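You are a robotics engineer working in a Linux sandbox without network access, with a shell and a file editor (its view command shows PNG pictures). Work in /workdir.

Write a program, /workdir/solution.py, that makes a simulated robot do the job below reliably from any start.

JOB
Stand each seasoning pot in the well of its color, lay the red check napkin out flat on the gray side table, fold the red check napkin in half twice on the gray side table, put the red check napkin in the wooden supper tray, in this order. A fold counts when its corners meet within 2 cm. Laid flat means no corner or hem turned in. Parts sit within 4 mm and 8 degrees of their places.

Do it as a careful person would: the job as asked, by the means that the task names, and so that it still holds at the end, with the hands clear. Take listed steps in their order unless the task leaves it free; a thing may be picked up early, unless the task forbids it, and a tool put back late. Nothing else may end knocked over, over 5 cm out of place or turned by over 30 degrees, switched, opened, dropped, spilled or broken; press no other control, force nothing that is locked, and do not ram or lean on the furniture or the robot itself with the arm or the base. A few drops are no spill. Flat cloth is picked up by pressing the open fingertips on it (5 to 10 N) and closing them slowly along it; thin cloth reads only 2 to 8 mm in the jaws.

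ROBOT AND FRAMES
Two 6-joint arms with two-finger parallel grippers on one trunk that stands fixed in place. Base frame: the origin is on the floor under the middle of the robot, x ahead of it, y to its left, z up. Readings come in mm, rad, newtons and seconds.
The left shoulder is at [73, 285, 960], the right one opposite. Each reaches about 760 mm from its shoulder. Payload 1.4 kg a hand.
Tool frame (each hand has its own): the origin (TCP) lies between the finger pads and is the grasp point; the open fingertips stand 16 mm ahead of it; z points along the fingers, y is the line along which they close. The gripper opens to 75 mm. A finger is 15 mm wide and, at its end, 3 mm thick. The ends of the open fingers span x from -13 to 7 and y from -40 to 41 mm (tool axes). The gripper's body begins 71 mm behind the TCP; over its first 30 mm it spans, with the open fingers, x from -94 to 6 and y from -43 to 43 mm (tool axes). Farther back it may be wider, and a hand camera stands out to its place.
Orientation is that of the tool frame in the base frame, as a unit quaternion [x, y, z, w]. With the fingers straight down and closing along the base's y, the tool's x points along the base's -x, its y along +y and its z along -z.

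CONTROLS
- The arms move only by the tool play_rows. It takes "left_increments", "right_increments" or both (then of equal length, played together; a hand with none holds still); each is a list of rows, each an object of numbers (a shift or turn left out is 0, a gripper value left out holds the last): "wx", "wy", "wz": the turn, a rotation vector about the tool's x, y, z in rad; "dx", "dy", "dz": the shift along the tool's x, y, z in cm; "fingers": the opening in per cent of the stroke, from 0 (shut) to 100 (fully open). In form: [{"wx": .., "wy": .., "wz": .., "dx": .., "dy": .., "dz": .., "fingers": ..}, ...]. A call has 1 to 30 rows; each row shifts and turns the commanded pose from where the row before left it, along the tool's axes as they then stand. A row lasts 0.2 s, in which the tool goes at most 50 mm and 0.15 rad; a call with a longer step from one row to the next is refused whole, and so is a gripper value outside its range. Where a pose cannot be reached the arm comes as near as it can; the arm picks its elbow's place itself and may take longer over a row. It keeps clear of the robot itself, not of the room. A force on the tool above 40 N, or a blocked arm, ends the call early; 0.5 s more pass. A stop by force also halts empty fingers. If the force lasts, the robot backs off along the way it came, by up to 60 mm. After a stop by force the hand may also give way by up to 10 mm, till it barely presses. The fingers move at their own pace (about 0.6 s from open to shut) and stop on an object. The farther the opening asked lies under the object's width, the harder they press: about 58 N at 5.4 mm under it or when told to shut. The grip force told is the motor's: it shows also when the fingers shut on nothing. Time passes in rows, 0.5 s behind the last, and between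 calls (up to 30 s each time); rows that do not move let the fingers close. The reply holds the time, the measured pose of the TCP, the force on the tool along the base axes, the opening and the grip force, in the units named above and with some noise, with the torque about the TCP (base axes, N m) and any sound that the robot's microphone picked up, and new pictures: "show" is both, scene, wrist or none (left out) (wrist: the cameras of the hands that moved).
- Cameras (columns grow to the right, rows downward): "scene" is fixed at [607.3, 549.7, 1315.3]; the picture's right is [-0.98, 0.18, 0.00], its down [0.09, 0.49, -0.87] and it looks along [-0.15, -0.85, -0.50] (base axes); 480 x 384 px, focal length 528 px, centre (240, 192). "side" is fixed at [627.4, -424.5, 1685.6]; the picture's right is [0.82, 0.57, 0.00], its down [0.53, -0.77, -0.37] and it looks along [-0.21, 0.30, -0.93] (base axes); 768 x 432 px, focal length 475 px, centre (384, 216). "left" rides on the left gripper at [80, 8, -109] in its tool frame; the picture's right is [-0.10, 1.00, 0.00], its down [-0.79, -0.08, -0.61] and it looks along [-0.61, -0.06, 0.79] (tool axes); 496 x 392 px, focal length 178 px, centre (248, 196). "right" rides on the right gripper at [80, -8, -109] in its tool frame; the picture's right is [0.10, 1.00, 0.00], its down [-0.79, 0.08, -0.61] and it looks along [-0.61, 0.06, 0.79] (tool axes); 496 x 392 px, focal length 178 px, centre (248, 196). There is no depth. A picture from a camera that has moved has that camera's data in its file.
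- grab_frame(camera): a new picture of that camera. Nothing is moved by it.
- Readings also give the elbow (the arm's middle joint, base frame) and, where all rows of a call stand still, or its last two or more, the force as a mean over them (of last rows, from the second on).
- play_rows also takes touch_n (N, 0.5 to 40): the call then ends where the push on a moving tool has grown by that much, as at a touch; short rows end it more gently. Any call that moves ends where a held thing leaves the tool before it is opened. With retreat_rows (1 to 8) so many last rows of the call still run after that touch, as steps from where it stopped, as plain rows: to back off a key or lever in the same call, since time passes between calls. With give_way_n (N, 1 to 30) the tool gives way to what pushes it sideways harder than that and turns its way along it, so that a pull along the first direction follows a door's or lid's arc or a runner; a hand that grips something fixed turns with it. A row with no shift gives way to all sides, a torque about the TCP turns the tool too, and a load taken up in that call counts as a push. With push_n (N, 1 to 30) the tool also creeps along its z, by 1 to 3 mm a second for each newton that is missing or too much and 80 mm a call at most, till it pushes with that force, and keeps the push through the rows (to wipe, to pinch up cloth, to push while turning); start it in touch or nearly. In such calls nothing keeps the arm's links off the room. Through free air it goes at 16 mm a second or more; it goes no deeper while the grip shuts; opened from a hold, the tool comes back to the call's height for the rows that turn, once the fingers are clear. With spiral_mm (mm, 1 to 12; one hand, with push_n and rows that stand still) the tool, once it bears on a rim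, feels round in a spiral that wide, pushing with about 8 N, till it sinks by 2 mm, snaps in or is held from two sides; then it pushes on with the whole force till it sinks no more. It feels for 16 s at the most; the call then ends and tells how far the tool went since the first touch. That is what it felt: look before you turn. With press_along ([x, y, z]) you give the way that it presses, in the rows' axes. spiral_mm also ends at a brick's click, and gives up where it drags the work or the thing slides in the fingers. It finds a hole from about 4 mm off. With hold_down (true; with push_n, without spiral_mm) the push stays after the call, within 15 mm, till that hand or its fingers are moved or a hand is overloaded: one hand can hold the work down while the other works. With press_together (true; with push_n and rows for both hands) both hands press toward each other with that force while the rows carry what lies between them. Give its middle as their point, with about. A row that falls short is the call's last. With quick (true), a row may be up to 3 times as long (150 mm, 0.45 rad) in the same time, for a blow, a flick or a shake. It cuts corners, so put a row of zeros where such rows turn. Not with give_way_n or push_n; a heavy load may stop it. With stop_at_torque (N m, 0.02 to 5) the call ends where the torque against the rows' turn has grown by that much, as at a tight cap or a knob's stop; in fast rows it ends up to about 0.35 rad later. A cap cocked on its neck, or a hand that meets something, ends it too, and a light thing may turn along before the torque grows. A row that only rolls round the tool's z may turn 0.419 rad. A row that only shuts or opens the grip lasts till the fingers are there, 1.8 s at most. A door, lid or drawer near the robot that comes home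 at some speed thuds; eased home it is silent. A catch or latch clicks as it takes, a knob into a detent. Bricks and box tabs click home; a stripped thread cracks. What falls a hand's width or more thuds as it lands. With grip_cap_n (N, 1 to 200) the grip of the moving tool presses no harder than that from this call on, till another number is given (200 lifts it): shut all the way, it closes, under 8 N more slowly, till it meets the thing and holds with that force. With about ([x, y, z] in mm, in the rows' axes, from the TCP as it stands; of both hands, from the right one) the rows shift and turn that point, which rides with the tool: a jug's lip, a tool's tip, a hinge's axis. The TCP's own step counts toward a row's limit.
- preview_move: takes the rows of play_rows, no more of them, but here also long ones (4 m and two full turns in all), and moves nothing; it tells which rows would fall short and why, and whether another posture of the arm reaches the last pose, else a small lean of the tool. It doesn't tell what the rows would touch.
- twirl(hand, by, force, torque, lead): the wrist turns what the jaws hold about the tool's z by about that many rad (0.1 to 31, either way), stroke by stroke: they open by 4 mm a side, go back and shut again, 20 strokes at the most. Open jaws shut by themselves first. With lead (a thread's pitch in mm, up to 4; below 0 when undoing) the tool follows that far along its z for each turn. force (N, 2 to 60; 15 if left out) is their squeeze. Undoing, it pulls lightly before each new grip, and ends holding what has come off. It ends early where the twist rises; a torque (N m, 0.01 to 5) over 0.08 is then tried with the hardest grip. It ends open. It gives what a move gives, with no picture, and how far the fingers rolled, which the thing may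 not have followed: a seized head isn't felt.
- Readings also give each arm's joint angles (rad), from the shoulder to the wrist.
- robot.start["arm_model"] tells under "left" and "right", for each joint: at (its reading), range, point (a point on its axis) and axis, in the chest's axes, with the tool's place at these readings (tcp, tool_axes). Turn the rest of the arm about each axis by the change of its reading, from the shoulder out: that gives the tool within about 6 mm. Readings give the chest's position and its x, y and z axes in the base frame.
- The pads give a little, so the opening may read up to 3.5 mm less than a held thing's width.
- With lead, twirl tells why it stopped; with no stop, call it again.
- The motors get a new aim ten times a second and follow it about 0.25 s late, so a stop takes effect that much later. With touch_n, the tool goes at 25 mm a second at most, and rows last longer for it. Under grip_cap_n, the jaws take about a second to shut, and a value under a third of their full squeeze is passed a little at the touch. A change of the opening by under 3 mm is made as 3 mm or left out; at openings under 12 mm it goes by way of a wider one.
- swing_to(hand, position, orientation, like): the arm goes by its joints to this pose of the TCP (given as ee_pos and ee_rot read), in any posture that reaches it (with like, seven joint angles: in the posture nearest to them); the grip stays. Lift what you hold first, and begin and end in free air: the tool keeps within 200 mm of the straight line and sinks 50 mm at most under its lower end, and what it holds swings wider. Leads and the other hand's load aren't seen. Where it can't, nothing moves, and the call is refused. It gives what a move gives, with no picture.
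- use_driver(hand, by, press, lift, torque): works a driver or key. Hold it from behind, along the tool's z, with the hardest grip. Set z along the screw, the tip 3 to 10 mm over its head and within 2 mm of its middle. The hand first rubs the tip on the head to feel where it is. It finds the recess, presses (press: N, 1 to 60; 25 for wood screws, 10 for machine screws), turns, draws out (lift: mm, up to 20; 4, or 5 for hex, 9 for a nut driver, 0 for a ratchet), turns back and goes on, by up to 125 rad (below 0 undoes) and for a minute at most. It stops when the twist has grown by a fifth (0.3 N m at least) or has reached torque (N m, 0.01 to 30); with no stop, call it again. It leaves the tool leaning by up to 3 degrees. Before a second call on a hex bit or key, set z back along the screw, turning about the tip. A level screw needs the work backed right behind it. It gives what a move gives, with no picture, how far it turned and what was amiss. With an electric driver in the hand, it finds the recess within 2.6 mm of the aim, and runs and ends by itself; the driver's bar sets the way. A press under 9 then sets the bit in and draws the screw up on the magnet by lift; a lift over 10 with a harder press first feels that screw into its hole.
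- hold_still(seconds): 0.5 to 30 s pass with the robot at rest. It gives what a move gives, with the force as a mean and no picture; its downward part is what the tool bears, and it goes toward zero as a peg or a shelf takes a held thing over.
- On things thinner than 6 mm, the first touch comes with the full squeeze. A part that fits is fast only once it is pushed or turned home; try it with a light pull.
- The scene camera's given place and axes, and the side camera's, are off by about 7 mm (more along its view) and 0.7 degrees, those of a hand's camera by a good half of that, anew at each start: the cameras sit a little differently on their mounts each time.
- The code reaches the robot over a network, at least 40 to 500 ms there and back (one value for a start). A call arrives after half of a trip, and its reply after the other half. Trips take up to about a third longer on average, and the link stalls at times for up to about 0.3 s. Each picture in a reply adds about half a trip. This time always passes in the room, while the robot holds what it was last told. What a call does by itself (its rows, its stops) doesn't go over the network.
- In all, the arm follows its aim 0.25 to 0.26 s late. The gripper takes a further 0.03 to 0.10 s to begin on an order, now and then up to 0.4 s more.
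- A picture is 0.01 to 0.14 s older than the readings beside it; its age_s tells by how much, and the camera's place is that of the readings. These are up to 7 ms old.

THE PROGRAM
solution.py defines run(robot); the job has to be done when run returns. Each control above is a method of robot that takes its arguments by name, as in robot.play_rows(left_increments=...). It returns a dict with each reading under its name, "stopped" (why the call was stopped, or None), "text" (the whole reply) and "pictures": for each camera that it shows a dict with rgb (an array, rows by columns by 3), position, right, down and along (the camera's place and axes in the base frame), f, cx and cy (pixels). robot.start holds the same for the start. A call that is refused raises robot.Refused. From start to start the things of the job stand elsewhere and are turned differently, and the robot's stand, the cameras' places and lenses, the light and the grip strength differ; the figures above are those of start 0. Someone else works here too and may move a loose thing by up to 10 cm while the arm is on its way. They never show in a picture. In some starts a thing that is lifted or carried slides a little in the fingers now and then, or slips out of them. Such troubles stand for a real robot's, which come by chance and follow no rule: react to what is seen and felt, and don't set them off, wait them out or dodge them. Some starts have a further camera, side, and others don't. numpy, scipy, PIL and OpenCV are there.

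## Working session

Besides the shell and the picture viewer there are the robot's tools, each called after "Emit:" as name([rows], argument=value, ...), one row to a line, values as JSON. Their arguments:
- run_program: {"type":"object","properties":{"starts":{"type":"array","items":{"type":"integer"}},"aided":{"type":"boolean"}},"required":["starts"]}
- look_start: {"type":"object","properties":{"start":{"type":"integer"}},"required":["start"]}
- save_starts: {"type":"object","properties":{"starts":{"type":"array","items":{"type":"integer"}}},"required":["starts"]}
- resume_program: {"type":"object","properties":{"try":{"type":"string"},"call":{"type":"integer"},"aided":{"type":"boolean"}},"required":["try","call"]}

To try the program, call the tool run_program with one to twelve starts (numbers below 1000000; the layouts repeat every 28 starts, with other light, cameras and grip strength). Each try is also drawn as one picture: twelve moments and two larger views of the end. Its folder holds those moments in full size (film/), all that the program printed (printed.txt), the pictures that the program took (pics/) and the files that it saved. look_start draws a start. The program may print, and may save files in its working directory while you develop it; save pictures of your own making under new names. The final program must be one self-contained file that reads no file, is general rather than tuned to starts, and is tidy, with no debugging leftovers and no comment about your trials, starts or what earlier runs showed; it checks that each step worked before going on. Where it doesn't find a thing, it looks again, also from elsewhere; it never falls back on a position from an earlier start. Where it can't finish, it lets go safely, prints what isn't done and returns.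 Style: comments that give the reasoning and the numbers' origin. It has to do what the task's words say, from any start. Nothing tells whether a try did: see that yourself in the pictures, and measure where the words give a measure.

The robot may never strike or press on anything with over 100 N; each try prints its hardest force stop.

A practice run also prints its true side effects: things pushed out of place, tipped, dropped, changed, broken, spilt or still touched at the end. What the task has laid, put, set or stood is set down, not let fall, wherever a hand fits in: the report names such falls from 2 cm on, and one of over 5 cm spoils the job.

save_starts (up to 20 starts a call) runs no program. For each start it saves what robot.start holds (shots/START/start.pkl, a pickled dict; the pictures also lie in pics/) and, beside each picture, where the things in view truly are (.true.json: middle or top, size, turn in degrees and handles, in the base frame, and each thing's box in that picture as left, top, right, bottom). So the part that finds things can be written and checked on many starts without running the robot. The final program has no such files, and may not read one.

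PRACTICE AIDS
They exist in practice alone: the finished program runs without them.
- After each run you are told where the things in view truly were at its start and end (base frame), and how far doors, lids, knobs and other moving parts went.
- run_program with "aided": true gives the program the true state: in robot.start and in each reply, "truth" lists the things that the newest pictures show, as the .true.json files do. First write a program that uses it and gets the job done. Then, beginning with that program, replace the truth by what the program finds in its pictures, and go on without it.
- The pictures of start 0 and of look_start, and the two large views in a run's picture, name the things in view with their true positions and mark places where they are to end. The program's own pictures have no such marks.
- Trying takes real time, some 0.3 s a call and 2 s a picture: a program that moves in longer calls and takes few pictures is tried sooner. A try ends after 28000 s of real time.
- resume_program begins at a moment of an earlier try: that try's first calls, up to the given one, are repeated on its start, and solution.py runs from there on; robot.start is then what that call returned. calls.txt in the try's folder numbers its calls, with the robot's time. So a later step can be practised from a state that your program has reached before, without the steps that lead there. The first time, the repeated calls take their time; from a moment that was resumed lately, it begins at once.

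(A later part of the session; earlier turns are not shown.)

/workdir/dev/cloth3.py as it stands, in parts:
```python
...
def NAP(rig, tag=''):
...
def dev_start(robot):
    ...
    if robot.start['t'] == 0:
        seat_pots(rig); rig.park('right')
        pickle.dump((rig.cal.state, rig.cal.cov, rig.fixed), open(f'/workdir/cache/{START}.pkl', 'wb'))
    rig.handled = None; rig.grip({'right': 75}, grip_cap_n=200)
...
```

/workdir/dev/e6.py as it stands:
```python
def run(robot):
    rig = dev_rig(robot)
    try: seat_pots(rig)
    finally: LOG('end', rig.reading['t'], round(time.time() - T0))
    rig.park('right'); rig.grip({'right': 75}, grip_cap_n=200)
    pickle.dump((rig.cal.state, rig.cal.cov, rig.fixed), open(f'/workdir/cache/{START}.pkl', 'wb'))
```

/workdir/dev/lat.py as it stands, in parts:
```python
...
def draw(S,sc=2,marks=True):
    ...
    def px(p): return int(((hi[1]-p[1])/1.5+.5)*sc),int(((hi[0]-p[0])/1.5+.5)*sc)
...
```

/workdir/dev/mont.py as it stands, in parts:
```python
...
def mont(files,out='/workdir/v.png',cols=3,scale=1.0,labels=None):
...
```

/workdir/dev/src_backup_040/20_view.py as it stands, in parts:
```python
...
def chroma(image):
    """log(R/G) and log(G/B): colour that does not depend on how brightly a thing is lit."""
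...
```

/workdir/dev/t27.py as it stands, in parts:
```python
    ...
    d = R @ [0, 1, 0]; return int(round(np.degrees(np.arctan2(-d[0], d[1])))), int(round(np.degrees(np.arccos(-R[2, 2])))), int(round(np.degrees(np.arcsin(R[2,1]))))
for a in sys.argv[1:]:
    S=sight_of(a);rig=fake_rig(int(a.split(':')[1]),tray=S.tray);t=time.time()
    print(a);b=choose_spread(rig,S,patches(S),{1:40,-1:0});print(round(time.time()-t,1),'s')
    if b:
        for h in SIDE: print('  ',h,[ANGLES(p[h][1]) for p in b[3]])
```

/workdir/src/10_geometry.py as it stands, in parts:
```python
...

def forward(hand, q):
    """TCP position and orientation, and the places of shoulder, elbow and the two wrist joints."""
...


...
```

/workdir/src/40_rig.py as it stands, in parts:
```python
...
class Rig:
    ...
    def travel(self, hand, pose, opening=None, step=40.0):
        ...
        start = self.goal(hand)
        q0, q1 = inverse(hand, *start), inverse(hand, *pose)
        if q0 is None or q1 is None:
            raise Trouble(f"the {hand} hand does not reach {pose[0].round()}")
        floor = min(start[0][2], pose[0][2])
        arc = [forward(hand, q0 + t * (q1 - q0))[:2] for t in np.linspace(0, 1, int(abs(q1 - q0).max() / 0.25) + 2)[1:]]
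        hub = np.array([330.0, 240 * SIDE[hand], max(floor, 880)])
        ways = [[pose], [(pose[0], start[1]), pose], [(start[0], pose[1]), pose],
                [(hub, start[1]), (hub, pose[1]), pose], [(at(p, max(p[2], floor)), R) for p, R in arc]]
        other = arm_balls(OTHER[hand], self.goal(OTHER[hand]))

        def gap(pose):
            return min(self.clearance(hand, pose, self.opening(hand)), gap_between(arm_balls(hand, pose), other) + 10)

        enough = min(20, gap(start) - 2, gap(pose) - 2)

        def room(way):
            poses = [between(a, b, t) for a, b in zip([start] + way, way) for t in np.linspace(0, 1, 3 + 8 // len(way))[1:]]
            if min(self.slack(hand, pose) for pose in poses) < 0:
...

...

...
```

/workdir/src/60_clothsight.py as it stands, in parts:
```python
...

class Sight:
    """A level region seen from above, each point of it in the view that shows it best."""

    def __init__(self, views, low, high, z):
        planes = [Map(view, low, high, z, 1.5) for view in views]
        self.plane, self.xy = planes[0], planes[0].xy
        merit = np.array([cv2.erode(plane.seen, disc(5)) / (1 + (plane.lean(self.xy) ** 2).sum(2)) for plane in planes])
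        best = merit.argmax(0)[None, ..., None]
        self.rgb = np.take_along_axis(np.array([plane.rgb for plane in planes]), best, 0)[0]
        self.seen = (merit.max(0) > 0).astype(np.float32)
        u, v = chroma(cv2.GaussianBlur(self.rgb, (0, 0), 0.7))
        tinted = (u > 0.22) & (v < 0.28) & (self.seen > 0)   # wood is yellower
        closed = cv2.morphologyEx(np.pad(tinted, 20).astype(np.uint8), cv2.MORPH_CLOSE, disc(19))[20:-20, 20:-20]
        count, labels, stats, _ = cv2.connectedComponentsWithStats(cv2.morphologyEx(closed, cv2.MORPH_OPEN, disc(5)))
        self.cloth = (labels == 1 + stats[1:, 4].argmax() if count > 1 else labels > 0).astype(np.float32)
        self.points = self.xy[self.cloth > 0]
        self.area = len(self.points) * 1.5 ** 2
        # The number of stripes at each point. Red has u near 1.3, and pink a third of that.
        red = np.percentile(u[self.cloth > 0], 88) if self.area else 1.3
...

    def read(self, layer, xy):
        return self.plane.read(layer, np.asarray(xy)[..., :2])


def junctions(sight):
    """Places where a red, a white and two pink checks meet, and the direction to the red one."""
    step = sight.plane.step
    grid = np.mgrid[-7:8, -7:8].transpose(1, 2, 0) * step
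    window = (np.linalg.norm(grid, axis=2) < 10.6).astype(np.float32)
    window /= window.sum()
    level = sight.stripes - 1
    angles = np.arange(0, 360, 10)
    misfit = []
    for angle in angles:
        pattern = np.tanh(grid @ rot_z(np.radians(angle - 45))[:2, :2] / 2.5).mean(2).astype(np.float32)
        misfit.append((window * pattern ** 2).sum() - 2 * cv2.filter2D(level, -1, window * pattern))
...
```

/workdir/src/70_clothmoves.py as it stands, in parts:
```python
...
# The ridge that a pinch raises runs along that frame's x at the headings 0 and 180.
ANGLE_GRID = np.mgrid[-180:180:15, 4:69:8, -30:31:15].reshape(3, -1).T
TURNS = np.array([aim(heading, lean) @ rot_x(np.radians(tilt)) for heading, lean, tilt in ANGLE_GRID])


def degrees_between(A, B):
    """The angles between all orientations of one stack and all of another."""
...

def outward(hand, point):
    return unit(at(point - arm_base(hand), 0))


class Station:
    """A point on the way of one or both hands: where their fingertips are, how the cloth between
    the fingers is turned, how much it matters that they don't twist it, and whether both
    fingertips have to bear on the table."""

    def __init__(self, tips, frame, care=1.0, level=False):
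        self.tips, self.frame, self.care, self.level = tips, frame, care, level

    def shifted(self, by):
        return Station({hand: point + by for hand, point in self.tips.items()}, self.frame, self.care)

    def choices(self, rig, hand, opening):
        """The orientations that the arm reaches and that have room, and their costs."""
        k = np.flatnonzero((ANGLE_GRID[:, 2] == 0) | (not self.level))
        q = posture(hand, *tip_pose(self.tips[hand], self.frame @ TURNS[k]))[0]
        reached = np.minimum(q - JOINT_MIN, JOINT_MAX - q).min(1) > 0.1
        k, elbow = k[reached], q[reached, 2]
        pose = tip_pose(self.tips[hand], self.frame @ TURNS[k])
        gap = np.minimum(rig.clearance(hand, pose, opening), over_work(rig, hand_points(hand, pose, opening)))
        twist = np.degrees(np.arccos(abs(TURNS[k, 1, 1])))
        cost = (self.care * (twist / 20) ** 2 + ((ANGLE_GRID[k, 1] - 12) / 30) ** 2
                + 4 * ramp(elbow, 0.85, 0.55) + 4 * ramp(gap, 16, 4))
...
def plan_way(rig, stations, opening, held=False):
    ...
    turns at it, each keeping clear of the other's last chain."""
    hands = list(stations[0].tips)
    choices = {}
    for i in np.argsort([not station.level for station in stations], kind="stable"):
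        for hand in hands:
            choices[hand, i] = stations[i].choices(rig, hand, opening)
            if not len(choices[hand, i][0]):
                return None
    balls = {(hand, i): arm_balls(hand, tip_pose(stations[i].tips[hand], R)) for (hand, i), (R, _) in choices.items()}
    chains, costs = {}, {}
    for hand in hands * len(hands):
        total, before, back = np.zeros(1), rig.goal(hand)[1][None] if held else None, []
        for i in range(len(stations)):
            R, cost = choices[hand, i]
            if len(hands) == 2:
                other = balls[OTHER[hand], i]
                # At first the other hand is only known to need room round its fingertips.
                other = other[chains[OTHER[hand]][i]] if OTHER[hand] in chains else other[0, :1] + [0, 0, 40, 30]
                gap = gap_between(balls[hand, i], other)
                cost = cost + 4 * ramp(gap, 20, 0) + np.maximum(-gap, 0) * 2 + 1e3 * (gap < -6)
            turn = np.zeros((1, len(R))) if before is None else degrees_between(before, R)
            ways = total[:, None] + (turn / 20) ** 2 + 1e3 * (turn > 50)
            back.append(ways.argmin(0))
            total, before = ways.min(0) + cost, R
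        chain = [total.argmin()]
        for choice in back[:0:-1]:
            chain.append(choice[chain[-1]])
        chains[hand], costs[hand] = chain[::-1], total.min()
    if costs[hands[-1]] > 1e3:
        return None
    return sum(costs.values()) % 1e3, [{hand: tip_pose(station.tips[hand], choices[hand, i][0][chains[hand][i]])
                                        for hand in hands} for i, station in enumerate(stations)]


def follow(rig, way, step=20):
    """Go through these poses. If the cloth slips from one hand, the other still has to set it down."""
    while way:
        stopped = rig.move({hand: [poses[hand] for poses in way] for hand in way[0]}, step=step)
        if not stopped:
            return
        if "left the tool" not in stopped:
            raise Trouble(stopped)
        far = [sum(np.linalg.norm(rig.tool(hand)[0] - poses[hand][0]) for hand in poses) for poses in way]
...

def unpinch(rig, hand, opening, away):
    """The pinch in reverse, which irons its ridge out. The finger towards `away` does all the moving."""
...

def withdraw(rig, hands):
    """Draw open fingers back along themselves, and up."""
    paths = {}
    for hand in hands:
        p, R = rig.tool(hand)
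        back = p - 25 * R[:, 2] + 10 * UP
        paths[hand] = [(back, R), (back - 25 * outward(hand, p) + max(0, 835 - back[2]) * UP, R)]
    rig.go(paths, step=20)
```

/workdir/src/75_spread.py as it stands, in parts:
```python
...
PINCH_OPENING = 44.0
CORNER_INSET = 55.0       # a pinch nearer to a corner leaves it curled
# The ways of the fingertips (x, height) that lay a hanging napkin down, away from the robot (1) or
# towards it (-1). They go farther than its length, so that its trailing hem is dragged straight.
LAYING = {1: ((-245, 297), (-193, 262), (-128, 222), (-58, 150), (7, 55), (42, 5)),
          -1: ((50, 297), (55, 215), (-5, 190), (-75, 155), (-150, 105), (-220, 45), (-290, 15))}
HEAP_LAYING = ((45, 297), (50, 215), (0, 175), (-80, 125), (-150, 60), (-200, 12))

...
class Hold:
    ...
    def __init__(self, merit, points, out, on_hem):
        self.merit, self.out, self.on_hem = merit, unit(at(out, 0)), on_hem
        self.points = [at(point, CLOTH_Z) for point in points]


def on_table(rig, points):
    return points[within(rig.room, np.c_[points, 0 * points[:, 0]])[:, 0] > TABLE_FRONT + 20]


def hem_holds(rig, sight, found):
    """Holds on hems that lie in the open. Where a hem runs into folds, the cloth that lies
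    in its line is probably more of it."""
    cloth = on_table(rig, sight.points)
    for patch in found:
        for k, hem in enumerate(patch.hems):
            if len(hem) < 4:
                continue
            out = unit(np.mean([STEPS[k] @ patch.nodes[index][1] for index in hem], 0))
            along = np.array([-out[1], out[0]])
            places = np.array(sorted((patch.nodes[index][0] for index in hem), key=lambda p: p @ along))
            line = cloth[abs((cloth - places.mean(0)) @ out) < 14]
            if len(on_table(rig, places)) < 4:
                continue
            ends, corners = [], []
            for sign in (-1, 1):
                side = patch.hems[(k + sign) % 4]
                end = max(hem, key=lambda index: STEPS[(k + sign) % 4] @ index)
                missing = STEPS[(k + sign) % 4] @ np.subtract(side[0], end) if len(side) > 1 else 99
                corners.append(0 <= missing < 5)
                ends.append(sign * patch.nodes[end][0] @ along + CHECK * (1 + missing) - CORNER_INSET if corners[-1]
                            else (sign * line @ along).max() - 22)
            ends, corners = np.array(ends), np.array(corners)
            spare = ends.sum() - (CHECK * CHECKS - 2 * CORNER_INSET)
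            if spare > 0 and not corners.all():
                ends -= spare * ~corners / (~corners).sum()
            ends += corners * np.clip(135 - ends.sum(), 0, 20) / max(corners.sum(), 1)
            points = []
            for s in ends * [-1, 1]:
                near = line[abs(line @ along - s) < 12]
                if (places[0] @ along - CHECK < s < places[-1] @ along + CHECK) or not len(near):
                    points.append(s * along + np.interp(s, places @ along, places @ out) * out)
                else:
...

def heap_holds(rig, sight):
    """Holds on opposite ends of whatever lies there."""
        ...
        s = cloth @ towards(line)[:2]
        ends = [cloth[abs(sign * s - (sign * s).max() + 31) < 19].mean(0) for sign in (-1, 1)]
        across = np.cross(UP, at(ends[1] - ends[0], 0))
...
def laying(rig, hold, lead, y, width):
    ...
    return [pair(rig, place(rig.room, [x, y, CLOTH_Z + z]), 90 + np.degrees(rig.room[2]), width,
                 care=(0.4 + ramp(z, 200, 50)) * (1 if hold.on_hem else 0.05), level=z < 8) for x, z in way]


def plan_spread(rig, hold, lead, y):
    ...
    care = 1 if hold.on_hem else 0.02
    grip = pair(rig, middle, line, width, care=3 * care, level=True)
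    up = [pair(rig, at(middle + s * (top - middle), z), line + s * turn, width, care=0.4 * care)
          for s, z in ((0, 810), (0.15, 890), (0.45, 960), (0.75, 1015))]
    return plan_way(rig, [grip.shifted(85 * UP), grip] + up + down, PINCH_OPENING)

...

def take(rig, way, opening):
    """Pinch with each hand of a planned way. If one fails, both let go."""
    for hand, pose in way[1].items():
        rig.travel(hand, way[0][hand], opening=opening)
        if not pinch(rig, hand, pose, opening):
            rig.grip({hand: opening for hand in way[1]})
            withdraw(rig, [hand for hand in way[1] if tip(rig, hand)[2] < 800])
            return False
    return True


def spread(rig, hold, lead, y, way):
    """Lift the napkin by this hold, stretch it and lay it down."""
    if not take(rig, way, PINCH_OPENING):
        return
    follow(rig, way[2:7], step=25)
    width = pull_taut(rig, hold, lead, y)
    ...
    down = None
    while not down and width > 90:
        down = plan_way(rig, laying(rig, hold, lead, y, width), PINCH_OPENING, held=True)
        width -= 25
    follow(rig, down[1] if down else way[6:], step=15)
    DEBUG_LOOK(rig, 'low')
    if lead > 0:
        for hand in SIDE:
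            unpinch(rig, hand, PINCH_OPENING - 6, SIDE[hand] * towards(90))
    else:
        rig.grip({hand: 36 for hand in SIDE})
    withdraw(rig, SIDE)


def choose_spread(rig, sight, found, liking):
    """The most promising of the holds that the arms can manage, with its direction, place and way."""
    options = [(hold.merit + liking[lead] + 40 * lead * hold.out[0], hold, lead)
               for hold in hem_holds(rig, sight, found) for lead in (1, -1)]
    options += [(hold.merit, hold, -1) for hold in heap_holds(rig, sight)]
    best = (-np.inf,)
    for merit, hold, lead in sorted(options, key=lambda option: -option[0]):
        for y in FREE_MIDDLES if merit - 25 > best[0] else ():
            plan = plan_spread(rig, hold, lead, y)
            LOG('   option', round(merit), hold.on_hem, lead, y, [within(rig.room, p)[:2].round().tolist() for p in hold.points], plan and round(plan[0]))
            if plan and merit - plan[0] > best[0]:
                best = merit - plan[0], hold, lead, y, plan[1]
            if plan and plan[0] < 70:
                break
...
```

View /workdir/v.png

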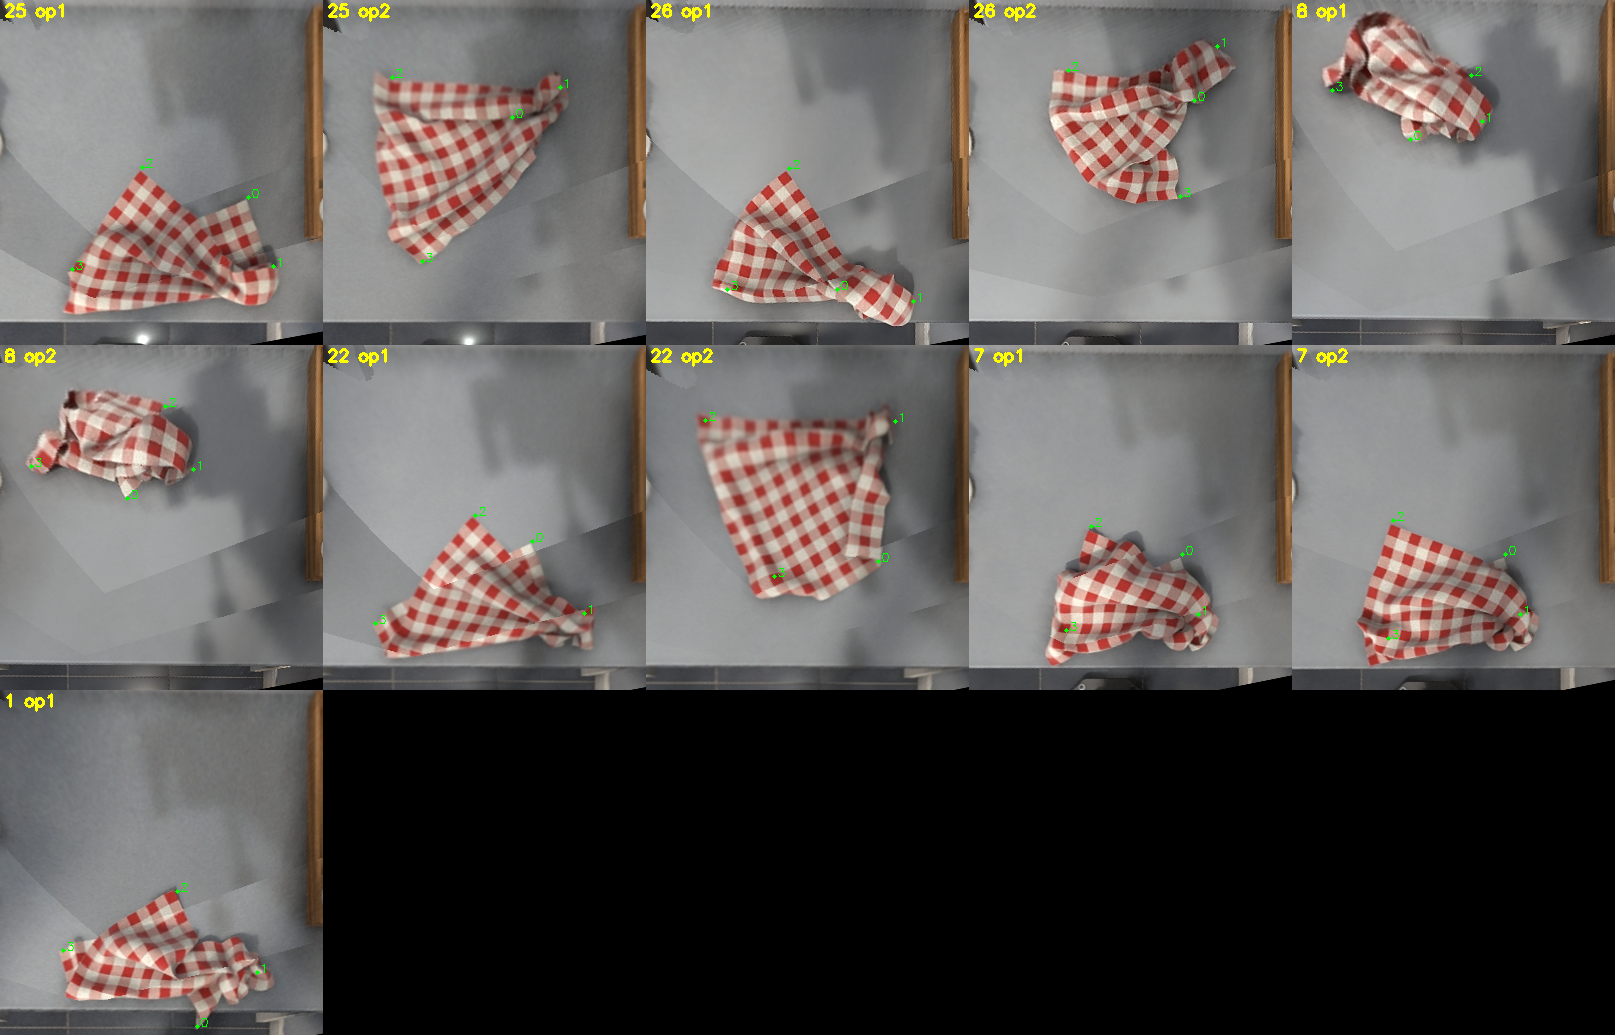

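```bash
cd /workdir; python3 - <<'E'
s=open('src/40_rig.py').read()
a=s.index("        q0, q1 = inverse(hand, *start), inverse(hand, *pose)"); b=s.index("        other = arm_balls(OTHER")
s=s[:a]+'''        floor = min(start[0][2], pose[0][2])
        hub = np.array([330.0, 240 * SIDE[hand], max(floor, 930)])
        out, back = [(p - 110 * outward(hand, p) + 20 * UP, R) for p, R in (start, pose)]
        ways = [[pose], [(pose[0], start[1]), pose], [(start[0], pose[1]), pose], [back, pose], [out, pose],
                [out, back, pose], [(hub, start[1]), (hub, pose[1]), pose]]
        q0, q1 = inverse(hand, *start), inverse(hand, *pose)
        if q0 is not None and q1 is not None:
            arc = [forward(hand, q)[:2] for q in np.linspace(q0, q1, int(abs(q1 - q0).max() / 0.25) + 2)[1:-1]]
            ways.append([(at(p, max(p[2], floor)), R) for p, R in arc] + [pose])
'''+s[b:]
s=s.replace("np.linspace(0, 1, 3 + 8 // len(way))[1:]]","np.linspace(0, 1, 4 + 12 // len(way))[1:]]")
open('src/40_rig.py','w').write(s)
s=open('src/70_clothmoves.py').read()
o='''def outward(hand, point):
    return unit(at(point - arm_base(hand), 0))


'''
s=s.replace(o,'')
s=s.replace('''        q = posture(hand, *tip_pose(self.tips[hand], self.frame @ TURNS[k]))[0]
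''','''        p, R = tip_pose(self.tips[hand], self.frame @ TURNS[k])
        q = posture(hand, p - rig.cal.shift(hand, R), R)[0] - rig.cal.joint_error(hand, HOME_JOINTS)
''').replace(".min(1) > 0.1\n",".min(1) > 0.06\n")
a=s.index('def withdraw(')
s=s[:a]+'''def withdraw(rig, hands):
    """Draw open fingers back along themselves, and up."""
    rig.go({hand: [(p - 25 * R[:, 2] + 10 * UP, R)] for hand in hands for p, R in [rig.tool(hand)]}, step=20)
    for hand in hands:
        p, R = rig.goal(hand)
        ups = [(at(p - back * outward(hand, p), max(p[2], 835)), R) for back in (0, 25, 60, -25)]
        rig.go({hand: [max(ups, key=lambda up: min(rig.slack(hand, up), rig.clearance(hand, up) / 50, 0.2))]}, step=30)
'''
open('src/70_clothmoves.py','w').write(s)
g=open('src/10_geometry.py').read()
g=g.replace('def forward(hand',o+'def forward(hand',1)
open('src/10_geometry.py','w').write(g)
s=open('src/75_spread.py').read()
s=s.replace("-1: ((50, 297), (55, 215), (-5, 190), (-75, 155), (-150, 105), (-220, 45), (-290, 15))}","-1: ((60, 297), (70, 215), (15, 190), (-55, 155), (-130, 100), (-195, 40), (-228, 5))}")
s=s.replace("((45, 297), (50, 215), (0, 175), (-80, 125), (-150, 60), (-200, 12))","((50, 297), (60, 215), (15, 175), (-60, 125), (-125, 60), (-170, 12))")
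a=s.index('def hem_holds('); b=s.index('def heap_holds(')
s=s[:a]+'''def hem_holds(rig, found):
    """Holds on hems that lie in the open, as far apart as these can be followed."""
    for patch in found:
        for k, hem in enumerate(patch.hems):
            if len(hem) < 4:
                continue
            out = unit(np.mean([STEPS[k] @ patch.nodes[index][1] for index in hem], 0))
            along = np.array([-out[1], out[0]])
            places = np.array(sorted((patch.nodes[index][0] for index in hem), key=lambda p: p @ along))
            ends, corners = np.zeros(2), np.zeros(2, bool)
            for i, sign in enumerate((-1, 1)):
                step, side = STEPS[(k + sign) % 4], patch.hems[(k + sign) % 4]
                last = max(hem, key=lambda index: step @ index)
                missing = step @ np.subtract(side[0], last) if len(side) > 1 else -1
                corners[i] = 0 <= missing < 5
                ends[i] = sign * patch.nodes[last][0] @ along + corners[i] * (CHECK * (1 + missing) - CORNER_INSET)
            # A short straight edge without a corner may as well be a fold.
            if not corners.any() and len(hem) < 10:
                continue
            if not corners.all():
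                wanted = np.clip(ends.sum(), LEAST_SPAN, CHECK * CHECKS - 2 * CORNER_INSET)
                ends += corners * np.clip(wanted - ends.sum(), 0, 10)
                ends += (wanted - ends.sum()) * ~corners / (~corners).sum()
            points = np.array([s * along + np.interp(s, places @ along, places @ out) * out for s in ends * [-1, 1]])
            if ends.sum() > LEAST_SPAN - 1 and len(on_table(rig, points)) == 2:
                yield Hold(CHECK * len(hem) + 0.5 * ends.sum() + 25 * corners.sum(), points, out, True)


'''+s[b:]
s=s.replace("CORNER_INSET = 55.0","LEAST_SPAN = 100.0        # between two pinches, which only hands that lean apart can manage\nCORNER_INSET = 55.0")
s=s.replace("hem_holds(rig, sight, found) for lead in (1, -1)]","hem_holds(rig, found) for lead in (1, -1)\n               if sight.read(sight.cloth, np.array(hold.points) - 5 * hold.out).min() > 0.5]")
s=s.replace("    if lead > 0:\n        for hand in SIDE:\n            unpinch","    if hold.on_hem:\n        for hand in SIDE:\n            unpinch")
s=s.replace("> TABLE_FRONT + 20]","> TABLE_FRONT + 14]")
open('src/75_spread.py','w').write(s)
s=open('dev/cloth3.py').read()
s=s.replace("        seat_pots(rig); rig.park('right')\n","        try: seat_pots(rig)\n        except Trouble as e: print('POTS', e)\n        rig.park('right')\n")
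open('dev/cloth3.py','w').write(s)
E
cat > dev/e20.py <<'E'
def run(robot):
    rig = dev_start(robot); hist = []; last = None; opens = [0]
    for op in range(8):
        sight = survey_cloth(rig); found = patches(sight); NAP(rig, f'op{op}'); hist.append(rig.open); opens.append(rig.open)
        LOG('   patches', [len(p.nodes) for p in found], found and [len(h) for h in found[0].hems])
        if (rig.open > 0.92 and last == 1) or op == 7: break
        liking = {1: 40, -1: 0} if last != 1 or opens[-1] > opens[-2] + 0.1 else {1: -60, -1: 0}
        choice = choose_spread(rig, sight, found, liking)
        if not choice: hist.append('noplan'); break
        last = choice[1]; hist.append(('hem' if choice[0].on_hem else 'heap') + '%+d' % last)
        LOG('OP', hist[-1], choice[2], [within(rig.room, p)[:2].round().tolist() for p in choice[0].points])
        try: spread(rig, *choice)
        except Trouble as e: LOG('TROUBLE', e); hist.append(str(e)); break
    print(*hist)
E
cd dev; for s in 25 26 22 7 1; do grep "^NAP op[12]" ../runs/040_start$s/log.txt | awk -v s=$s '{printf "040:%s:%s ",s,$4}'; done > specs; cat specs; python3 t27.py $(cat specs) | grep -v "^   left\|^   right" | cut -c1-100; sed -n '/CLOTH/,$p' ../runs/040_start8/log.txt | grep -v option | cut -c1-150 | head -24
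```

```text
040:25:41 040:25:46 040:26:41 040:26:46 040:22:41 040:22:46 040:7:50 040:7:53 040:1:41 040:25:41
   option 235 True 1 313 [[-160.0, 241.0], [-96.0, 319.0]] None
   option 235 True 1 335 [[-160.0, 241.0], [-96.0, 319.0]] None
   option 235 True 1 352 [[-160.0, 241.0], [-96.0, 319.0]] 154
   option 214 True 1 313 [[-101.0, 359.0], [-180.0, 422.0]] None
   option 214 True 1 335 [[-101.0, 359.0], [-180.0, 422.0]] None
   option 214 True 1 352 [[-101.0, 359.0], [-180.0, 422.0]] 114
   option 174 True -1 313 [[-226.0, 396.0], [-236.0, 297.0]] 157
   option 174 True -1 335 [[-226.0, 396.0], [-236.0, 297.0]] 162
   option 174 True -1 352 [[-226.0, 396.0], [-236.0, 297.0]] 158
   option 135 True 1 313 [[-226.0, 396.0], [-236.0, 297.0]] None
   option 135 True 1 335 [[-226.0, 396.0], [-236.0, 297.0]] None
   option 135 True 1 352 [[-226.0, 396.0], [-236.0, 297.0]] None
   option 133 True -1 313 [[-160.0, 241.0], [-96.0, 319.0]] None
   option 133 True -1 335 [[-160.0, 241.0], [-96.0, 319.0]] None
   option 133 True -1 352 [[-160.0, 241.0], [-96.0, 319.0]] None
2.7 s
040:25:46
   option 179 True -1 313 [[-145.0, 376.0], [-79.0, 301.0]] 128
   option 179 True -1 335 [[-145.0, 376.0], [-79.0, 301.0]] 133
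   option 179 True -1 352 [[-145.0, 376.0], [-79.0, 301.0]] 129
   option 159 True 1 313 [[-145.0, 376.0], [-79.0, 301.0]] None
   option 159 True 1 335 [[-145.0, 376.0], [-79.0, 301.0]] None
   option 159 True 1 352 [[-145.0, 376.0], [-79.0, 301.0]] None
   option 122 False -1 313 [[41.0, 239.0], [-136.0, 407.0]] 21
2.4 s
040:26:41
   option 271 True 1 313 [[-185.0, 273.0], [-102.0, 329.0]] 180
   option 271 True 1 335 [[-185.0, 273.0], [-102.0, 329.0]] 131
   option 271 True 1 352 [[-185.0, 273.0], [-102.0, 329.0]] 128
   option 185 True -1 313 [[-185.0, 273.0], [-102.0, 329.0]] None
   option 185 True -1 335 [[-185.0, 273.0], [-102.0, 329.0]] None
   option 185 True -1 352 [[-185.0, 273.0], [-102.0, 329.0]] None
2.5 s
040:26:46
   option 93 False -1 313 [[83.0, 217.0], [-5.0, 382.0]] 21
1.4 s
040:22:41
   option 114 False -1 313 [[-196.0, 198.0], [-210.0, 426.0]] 10
1.2 s
040:22:46
   option 214 True 1 313 [[-63.0, 414.0], [-155.0, 373.0]] 175
   option 214 True 1 335 [[-63.0, 414.0], [-155.0, 373.0]] 161
   option 214 True 1 352 [[-63.0, 414.0], [-155.0, 373.0]] 160
   option 212 True -1 313 [[-63.0, 414.0], [-155.0, 373.0]] 101
   option 212 True -1 335 [[-63.0, 414.0], [-155.0, 373.0]] 101
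   option 212 True -1 352 [[-63.0, 414.0], [-155.0, 373.0]] 100
5.0 s
040:7:50
   option 193 True 1 313 [[-98.0, 371.0], [-193.0, 405.0]] 141
   option 193 True 1 335 [[-98.0, 371.0], [-193.0, 405.0]] 125
   option 193 True 1 352 [[-98.0, 371.0], [-193.0, 405.0]] 125
   option 115 True -1 313 [[-98.0, 371.0], [-193.0, 405.0]] 159
   option 115 True -1 335 [[-98.0, 371.0], [-193.0, 405.0]] 157
   option 115 True -1 352 [[-98.0, 371.0], [-193.0, 405.0]] 157
3.4 s
040:7:53
   option 271 True 1 313 [[-131.0, 268.0], [-98.0, 362.0]] 170
   option 271 True 1 335 [[-131.0, 268.0], [-98.0, 362.0]] 132
   option 271 True 1 352 [[-131.0, 268.0], [-98.0, 362.0]] 129
   option 247 True 1 313 [[-116.0, 400.0], [-211.0, 432.0]] 168
   option 247 True 1 335 [[-116.0, 400.0], [-211.0, 432.0]] 130
   option 247 True 1 352 [[-116.0, 400.0], [-211.0, 432.0]] 127
   option 180 True -1 313 [[-116.0, 400.0], [-211.0, 432.0]] 155
   option 180 True -1 335 [[-116.0, 400.0], [-211.0, 432.0]] 155
   option 180 True -1 352 [[-116.0, 400.0], [-211.0, 432.0]] 153
7.6 s
040:1:41
   option 209 True 1 313 [[-133.0, 331.0], [-182.0, 418.0]] 209
   option 209 True 1 335 [[-133.0, 331.0], [-182.0, 418.0]] 170
   option 209 True 1 352 [[-133.0, 331.0], [-182.0, 418.0]] 167
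   option 194 True 1 313 [[-230.0, 240.0], [-145.0, 292.0]] 188
   option 194 True 1 335 [[-230.0, 240.0], [-145.0, 292.0]] 149
   option 194 True 1 352 [[-230.0, 240.0], [-145.0, 292.0]] 146
   option 115 True -1 313 [[-230.0, 240.0], [-145.0, 292.0]] None
   option 115 True -1 335 [[-230.0, 240.0], [-145.0, 292.0]] None
   option 115 True -1 352 [[-230.0, 240.0], [-145.0, 292.0]] None
   option 107 False -1 313 [[-207.0, 200.0], [-200.0, 415.0]] 9
6.7 s
CLOTH
NAP op0 view 36 [[-19, 371, 741], [5, 276, 741], [66, 291, 741], [43, 470, 741]] 0.2 804.0 sides [117, 98, 63, 180] t 147.2 real 153 call 0
   patches [6, 4] [0, 3, 2, 0]
OP heap-1 313 [[25.0, 297.0], [90.0, 454.0]]
   pressed left [ 89.6 453.5] (-8, 44) [-3.1  1.  -6.5]
   pinched [-6.7  2.8 -5.1] w 0.0 t 159.9
   pressed left [ 89.6 453.5] (-8, 44) [-2.8  1.1 -5.9]
   pinched [-5.8  2.4 -0.5] w 0.0 t 167.0
NAP op1 view 39 [[-19, 371, 740], [5, 276, 741], [66, 290, 741], [47, 476, 741]] 0.21 801.0 sides [124, 98, 63, 187] t 183.5 real 184 call 0
   patches [6, 4, 4] [0, 3, 2, 0]
OP heap-1 313 [[25.0, 297.0], [76.0, 447.0]]
   pressed left [ 76.1 447. ] (-4, 44) [-2.4  1.4 -6.3]
   pinched [-5.9  4.7 -5.6] w 0.0 t 194.7
   pressed left [ 76.1 447. ] (-4, 44) [-1.1  0.3 -5.1]
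   pinched [-1.8  1.6 -7.8] w 0.0 t 203.9
NAP op2 view 42 [[-37, 359, 741], [1, 271, 741], [85, 309, 742], [5, 487, 741]] 0.21 790.0 sides [135, 96, 92, 195] t 218.2 real 224 call 0
   patches [6, 6, 4] [0, 0, 0, 0]
OP heap-1 313 [[39.0, 310.0], [22.0, 458.0]]
   pressed left [ 21.9 457.8] (6, 36) [ 0.3 -0.6 -5.1]
   pinched [ 1.  -0.2 -4.7] w 2.5 t 238.7
   pressed right [ 38.9 310.3] (36, 44) [4.8 2.8 2.2]
   pinched [-0.7  4.1  1.6] w 1.4 t 250.6
   taut 196 188 2.2 1.4
NAP taut view 43 [[9, 235, 887], [8, 187, 1024], [89, 353, 928], [12, 417, 997]] 0.18 1078.0 sides [213, 145, 208, 122] t 258.2 real 307 call 0
```

```bash
cd /workdir/dev; python3 lat.py 040:25:41 040:25:46 040:26:41 040:22:41 040:22:46 040:7:50 040:7:53 040:1:41
```

```text
040:25:41 [47, 43, 14] [0, 1, 6, 5]
040:25:46 [63, 18, 12, 6] [0, 0, 0, 6]
040:26:41 [25, 21, 12, 6, 4, 4] [0, 0, 9, 4]
040:22:41 [74, 6] [0, 3, 10, 2]
040:22:46 [144, 14, 6, 4, 4] [8, 4, 0, 1]
040:7:50 [55, 4, 2] [0, 1, 4, 2]
040:7:53 [59, 34] [8, 8, 0, 0]
040:1:41 [29, 13, 8, 4] [0, 0, 7, 0]
```

View /workdir/v.png

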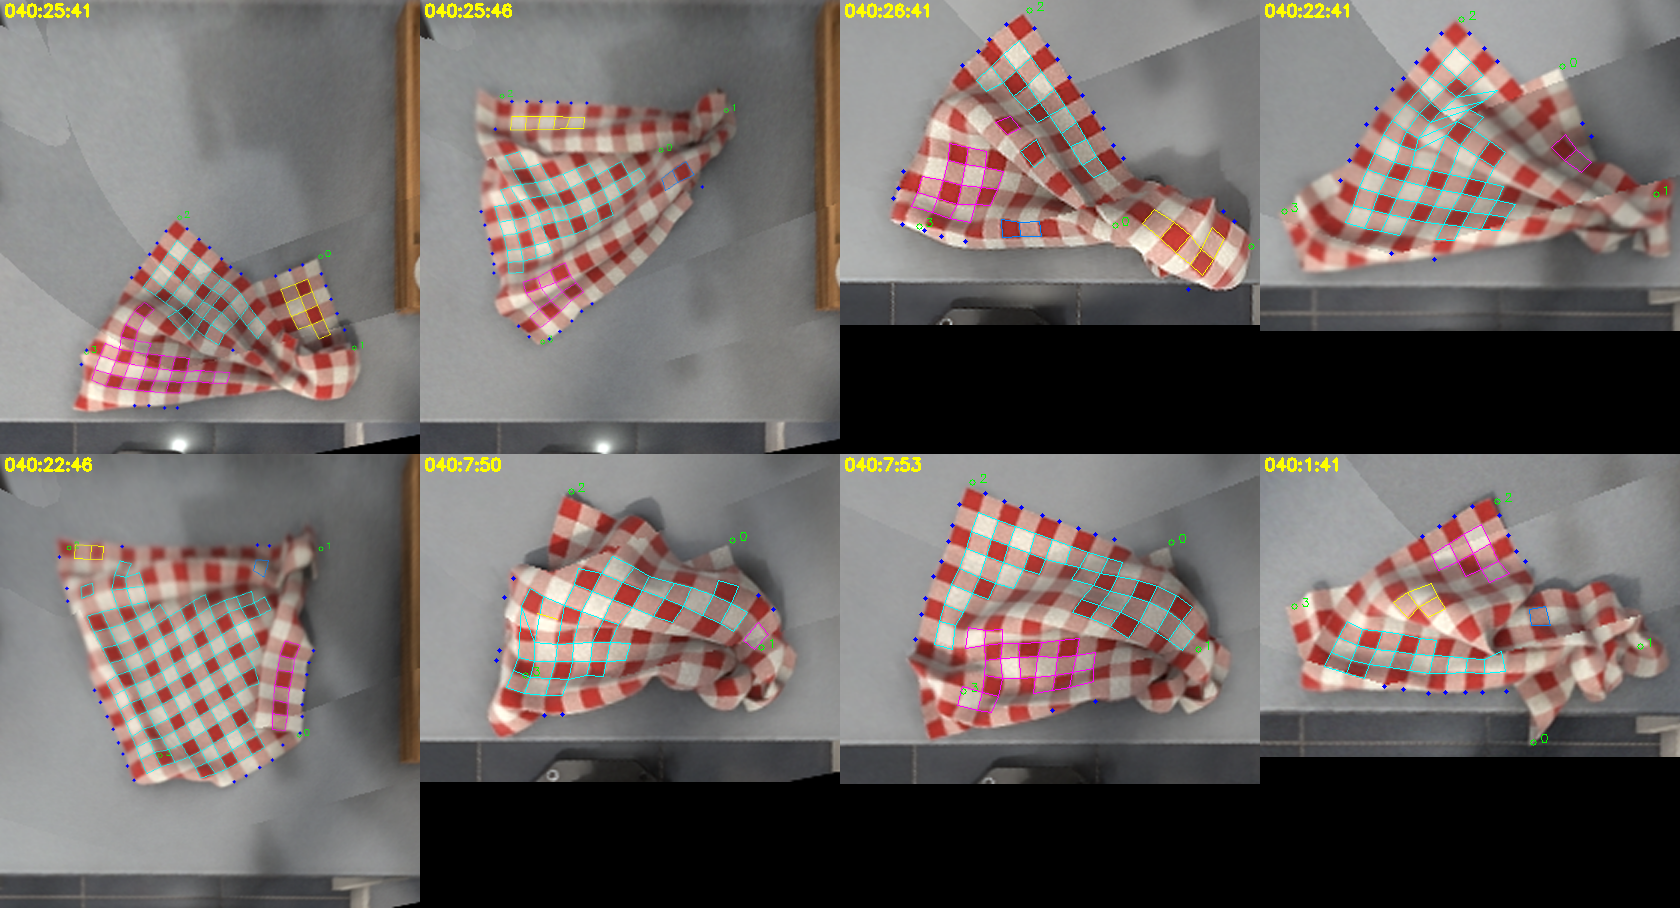

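```bash
cd /workdir; python3 - <<'E'
s=open('src/60_clothsight.py').read()
a=s.index('class Sight:'); b=s.index('        self.points = self.xy')
s=s[:a]+'''class Sight:
    """A level region seen from above. Raised cloth is displaced differently in each view,
    so the one that shows most of the napkin is used wherever it can be."""

    def __init__(self, views, low, high, z):
        planes = [Map(view, low, high, z, 1.5) for view in views]
        self.plane, self.xy = planes[0], planes[0].xy
        merit = np.array([cv2.erode(plane.seen, disc(5)) / (1 + (plane.lean(self.xy) ** 2).sum(2)) for plane in planes])
        merit[np.argmax([m[plane.features[..., 1] > 0.3].sum() for m, plane in zip(merit, planes)])] *= 1.5
        best = merit.argmax(0)[None, ..., None]
        self.rgb = np.take_along_axis(np.array([plane.rgb for plane in planes]), best, 0)[0]
        self.seen = (merit.max(0) > 0).astype(np.float32)
        u, v = chroma(cv2.GaussianBlur(self.rgb, (0, 0), 0.7))
        tinted = (u > 0.22) & (v < 0.28) & (self.seen > 0)   # wood is yellower
        closed = cv2.morphologyEx(np.pad(tinted, 20).astype(np.uint8), cv2.MORPH_CLOSE, disc(19))[20:-20, 20:-20]
        count, labels, stats, _ = cv2.connectedComponentsWithStats(cv2.morphologyEx(closed, cv2.MORPH_OPEN, disc(5)))
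        self.cloth = (labels == 1 + stats[1:, 4].argmax() if count > 1 else labels > 0).astype(np.float32)
'''+s[b:]
s=s.replace('''        return self.plane.read(layer, np.asarray(xy)[..., :2])
''','''        return self.plane.read(layer, np.asarray(xy)[..., :2])

    def outline(self, point, along, out):
        """Points of the napkin's outline from `point` on, 5 mm apart, until it turns off by 35 degrees."""
        offsets = [0.0] * 5
        for s in range(5, 300, 5):
            across = offsets[-1] + np.arange(-12, 13)
            inside = self.read(self.cloth, point + s * along + across[:, None] * out) > 0.5
            offset = across[0] + inside.sum()
            if not inside[:3].all() or inside[-3:].any() or abs(offset - offsets[-5]) > 17:
                break
            offsets.append(offset)
        return point + 5 * np.arange(len(offsets) - 4)[:, None] * along + np.array(offsets[4:])[:, None] * out
''')
open('src/60_clothsight.py','w').write(s)

s=open('src/70_clothmoves.py').read()
s=s.replace("-30:31:15]","-45:46:15]")
s=s.replace('''how much it matters that they don't twist it, and whether both
    fingertips have to bear on the table."""''','''how much it matters that they don't twist it, and which hands
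    have to bear on the table with both fingertips."""''').replace("care=1.0, level=False)","care=1.0, level=())")
a=s.index("    def shifted(self, by):"); b=s.index("    def choices(")
s=s[:a]+s[b:]
s=s.replace("| (not self.level))","| (hand not in self.level))")
s=s.replace('''        twist = np.degrees(np.arccos(abs(TURNS[k, 1, 1])))
        cost = (self.care * (twist / 20) ** 2 + ''','''        twist, _, tilt = np.degrees(np.arcsin(TURNS[k, :, 1].T.clip(-1, 1)))
        cost = (self.care * ((twist / 20) ** 2 + (tilt / 35) ** 2) + ''')
a=s.index("    hands = list(stations[0].tips)"); b=s.index("def follow(")
s=s[:a]+'''    choices = {}
    for i in np.argsort([not station.level for station in stations], kind="stable"):
        for hand in stations[i].tips:
            choices[hand, i] = stations[i].choices(rig, hand, opening)
            if not len(choices[hand, i][0]):
                return None
    balls = {(hand, i): arm_balls(hand, tip_pose(stations[i].tips[hand], R)) for (hand, i), (R, _) in choices.items()}
    hands, chosen, costs = list(stations[-1].tips), {}, {}
    for hand in hands * len(hands):
        total, before, back = np.zeros(1), rig.goal(hand)[1][None] if held else None, {}
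        for i in [i for i, station in enumerate(stations) if hand in station.tips]:
            R, cost = choices[hand, i]
            other = OTHER[hand], i
            if other in balls:
                # At first the other hand is only known to need room round its fingertips.
                gap = gap_between(balls[hand, i], balls[other][chosen[other]] if other in chosen
                                  else balls[other][0, :1] + [0, 0, 30, 15])
                cost = cost + 2 * ramp(gap, 15, 0) + np.maximum(-gap, 0) + BARRED * (gap < -6)
            turn = np.zeros((1, len(R))) if before is None else degrees_between(before, R)
            ways = total[:, None] + (turn / 25) ** 2 + BARRED * (turn > 55)
            back[i], total, before = ways.argmin(0), ways.min(0) + cost, R
        k, costs[hand] = total.argmin(), total.min()
        for i in reversed(back):
            chosen[hand, i], k = k, back[i][k]
    if max(costs.values()) > BARRED:
        return None
    return sum(costs.values()), [{hand: tip_pose(point, choices[hand, i][0][chosen[hand, i]])
                                  for hand, point in station.tips.items()} for i, station in enumerate(stations)]


def taking(tips, frame, care):
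    """The stations for pinching these points, one hand after the other: above and on its point.
    The hand that holds already may lean aside."""
    stations, holding = [], {}
    for hand, point in tips.items():
        stations += [Station({**holding, hand: point + 85 * UP}, frame, 0.3 * care),
                     Station({**holding, hand: point}, frame, 2 * care, [hand])]
        holding[hand] = point + 10 * UP
    return stations


'''+s[b:]
s=s.replace("def degrees_between(","BARRED = 1e4   # the cost of what cannot be done\n\n\ndef degrees_between(").replace("ANGLE_GRID])\n\n\nBARRED","ANGLE_GRID])\nBARRED")
s=s.replace('''def unpinch(''','''def take(rig, way, opening):
    """Pinch as planned by `taking`. If one hand fails, both let go. Returns the rest of the way, or None."""
    hands = list(way[-1])
    for i, hand in enumerate(hands):
        above, on = way[2 * i:2 * i + 2]
        if i:
            follow(rig, [{hands[0]: on[hands[0]]}])
        rig.travel(hand, above[hand], opening=opening)
        if not pinch(rig, hand, on[hand], opening):
            rig.grip({hand: opening for hand in on})
            withdraw(rig, hands[i::-1])
            return None
    return way[2 * len(hands):]


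def unpinch(''')
open('src/70_clothmoves.py','w').write(s)

s=open('src/75_spread.py').read()
a=s.index('def hem_holds('); b=s.index('def heap_holds(')
s=s[:a]+'''def hem_holds(rig, sight, found):
    """Holds on hems that lie in the open, as far apart as these can be followed."""
    for patch in found:
        for k, hem in enumerate(patch.hems):
            if len(hem) < 2:
                continue
            out = unit(np.mean([STEPS[k] @ patch.nodes[index][1] for index in hem], 0))
            along = np.array([-out[1], out[0]])
            line, ends, corners = [patch.nodes[index][0] for index in hem], np.zeros(2), np.zeros(2, bool)
            for i, sign in enumerate((-1, 1)):
                step, side = STEPS[(k + sign) % 4], patch.hems[(k + sign) % 4]
                last = max(hem, key=lambda index: step @ index)
                missing = step @ np.subtract(side[0], last) if len(side) > 1 else -1
                corners[i] = 0 <= missing < 5
                if corners[i]:
                    ends[i] = sign * patch.nodes[last][0] @ along + CHECK * (1 + missing) - CORNER_INSET
                else:
                    line += list(sight.outline(patch.nodes[last][0] + CHECK * out, sign * along, out) - CHECK * out)
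                    ends[i] = max(sign * along @ point for point in line) - 12
            # A short straight edge without a corner may as well be a fold.
            if not corners.any() and len(hem) < 10:
                continue
            if not corners.all():
                ends += corners * np.clip(135 - ends.sum(), 0, 12)
                ends -= ~corners * max(ends.sum() - (CHECK * CHECKS - 2 * CORNER_INSET), 0) / (~corners).sum()
            line = np.array(sorted(line, key=lambda point: point @ along))
            points = np.array([s * along + np.interp(s, line @ along, line @ out) * out for s in ends * [-1, 1]])
            if ends.sum() > LEAST_SPAN and len(on_table(rig, points)) == 2:
                yield Hold(7 * len(hem) + ends.sum() + 25 * corners.sum(), points, out, True)


'''+s[b:]
s=s.replace("LEAST_SPAN = 100.0 ","LEAST_SPAN = 85.0  ")
s=s.replace("hem_holds(rig, found) for lead in (1, -1)\n               if sight.read(sight.cloth, np.array(hold.points) - 5 * hold.out).min() > 0.5]","hem_holds(rig, sight, found) for lead in (1, -1)]")
s=s.replace("def heap_holds(rig, sight):","def heap_holds(rig, sight, inset):").replace(".max() + 31) < 19]",".max() + inset) < 19]")
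s=s.replace("def choose_spread(rig, sight, found, liking):","def choose_spread(rig, sight, found, liking, inset=31):").replace("heap_holds(rig, sight)]","heap_holds(rig, sight, inset)]")
s=s.replace("(1 if hold.on_hem else 0.05), level=z < 8) for x, z in way]","(1 if hold.on_hem else 0.05),\n                 level=SIDE if z < 8 and hold.wide else ()) for x, z in way]")
s=s.replace("for point in points]\n\n\ndef on_table","for point in points]\n        self.wide = on_hem and np.linalg.norm(points[1] - points[0]) > 160\n\n\ndef on_table")
s=s.replace("    grip = pair(rig, middle, line, width, care=3 * care, level=True)\n","    grip = pair(rig, middle, line, width)\n")
s=s.replace("[grip.shifted(85 * UP), grip] + up + down","taking(grip.tips, grip.frame, care) + up + down")
a=s.index("def take(rig"); b=s.index("def spread(")
s=s[:a]+s[b:]
s=s.replace('''    if not take(rig, way, PINCH_OPENING):
        return
    follow(rig, way[2:7], step=25)''','''    way = take(rig, way, PINCH_OPENING)
    if not way:
        return False
    follow(rig, way[:5], step=25)''').replace("else way[6:]","else way[4:]").replace("while not down and width > 90:","while not down and width > 70:")
s=s.replace("    if hold.on_hem:\n        for hand in SIDE:\n            unpinch","    if hold.wide:\n        for hand in SIDE:\n            unpinch")
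s=s.replace("    withdraw(rig, SIDE)\n","    withdraw(rig, SIDE)\n    return True\n")
s=s.replace("(-128, 222), (-58, 150), (7, 55), (42, 5)),","(-135, 205), (-75, 115), (-25, 35), (10, 12), (42, 6)),")
s=s.replace("(15, 190), (-55, 155), (-130, 100), (-195, 40), (-228, 5))}","(15, 185), (-50, 140), (-115, 80), (-165, 28), (-198, 12), (-228, 6))}")
s=s.replace("merit - 25 > best[0]","merit - 10 > best[0]").replace("plan and merit - plan[0] > best[0]","plan and merit - 0.6 * plan[0] > best[0]").replace("best = merit - plan[0],","best = merit - 0.6 * plan[0],").replace("plan[0] < 70","plan[0] < 60")
open('src/75_spread.py','w').write(s)
s=open('dev/t27.py').read()
s=s.replace("        for h in SIDE: print('  ',h,[ANGLES(p[h][1]) for p in b[3]])","""        print('  BEST',b[0].on_hem,b[1:3])
        for h in SIDE: print('  ',h,[ANGLES(p[h][1]) for p in b[3] if h in p][::2])
    im=draw(S,1.4)
    for H in hem_holds(rig,S,patches(S)): cv2.line(im,S.px(H.points[0]),S.px(H.points[1]),(0,200,0),1)
    if b: cv2.line(im,S.px(b[0].points[0]),S.px(b[0].points[1]),(0,0,0),2)
    ims.append(im)
mont(ims,cols=4,labels=sys.argv[1:])""").replace("for a in sys.argv[1:]:","ims=[]\nfor a in sys.argv[1:]:")
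open('dev/t27.py','w').write(s)
E
cd dev; python3 t27.py 040:25:41 040:25:46 040:26:41 040:22:41 040:22:46 040:7:50 040:7:53 040:1:41 > t27.out; grep -v "None\|^   left\|^   right" t27.out | cut -c1-100 | head -60; grep -A2 BEST t27.out | head -12
```

```text
040:25:41
   option 108 False -1 313 [[-174.0, 200.0], [-205.0, 415.0]] 12
1.4 s
  BEST False (-1, 313)
040:25:46
   option 276 True -1 313 [[-138.0, 368.0], [4.0, 246.0]] 30
1.1 s
  BEST True (-1, 313)
040:26:41
   option 231 True 1 313 [[-99.0, 366.0], [-204.0, 427.0]] 13
1.4 s
  BEST True (1, 313)
040:22:41
   option 256 True 1 313 [[-186.0, 207.0], [-97.0, 310.0]] 8
0.9 s
  BEST True (1, 313)
040:22:46
   option 217 True 1 313 [[-49.0, 414.0], [-157.0, 372.0]] 29
   option 215 True -1 313 [[-49.0, 414.0], [-157.0, 372.0]] 27
3.3 s
  BEST True (1, 313)
040:7:50
   option 209 True 1 313 [[-112.0, 382.0], [-196.0, 406.0]] 26
1.3 s
  BEST True (1, 313)
040:7:53
   option 282 True 1 313 [[-171.0, 232.0], [-103.0, 353.0]] 5
1.4 s
  BEST True (1, 313)
040:1:41
   option 247 True 1 313 [[-132.0, 329.0], [-193.0, 431.0]] 12
1.4 s
  BEST True (1, 313)
  BEST False (-1, 313)
   left [(23, 12, 0), (20, 19, -15), (16, 32, -29), (8, 36, -28), (-8, 64, -26), (11, 46, -24), (19, 36, -28)]
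   right [(-52, 12, 0), (-49, 19, 15), (-44, 46, 44), (-48, 46, 44), (-38, 32, 29), (-38, 32, 29)]
--
  BEST True (-1, 313)
   left [(27, 31, -13), (29, 25, -14), (46, 19, -15), (23, 48, -42), (-11, 69, -21), (-7, 51, -21), (0, 28, 0), (0, 12, 0)]
   right [(49, 28, 0), (44, 25, -14), (27, 40, -26), (15, 55, -35), (8, 31, -13), (0, 12, 0), (0, 12, 0)]
--
  BEST True (1, 313)
   left [(60, 12, 0), (57, 19, -15), (57, 19, -15), (30, 19, -15), (8, 32, -29), (8, 32, -29), (4, 36, -28), (-4, 46, -24)]
   right [(61, 16, 15), (48, 19, 15), (36, 19, 15), (3, 19, 15), (0, 12, 0), (0, 12, 0), (0, 20, 0)]
--
```

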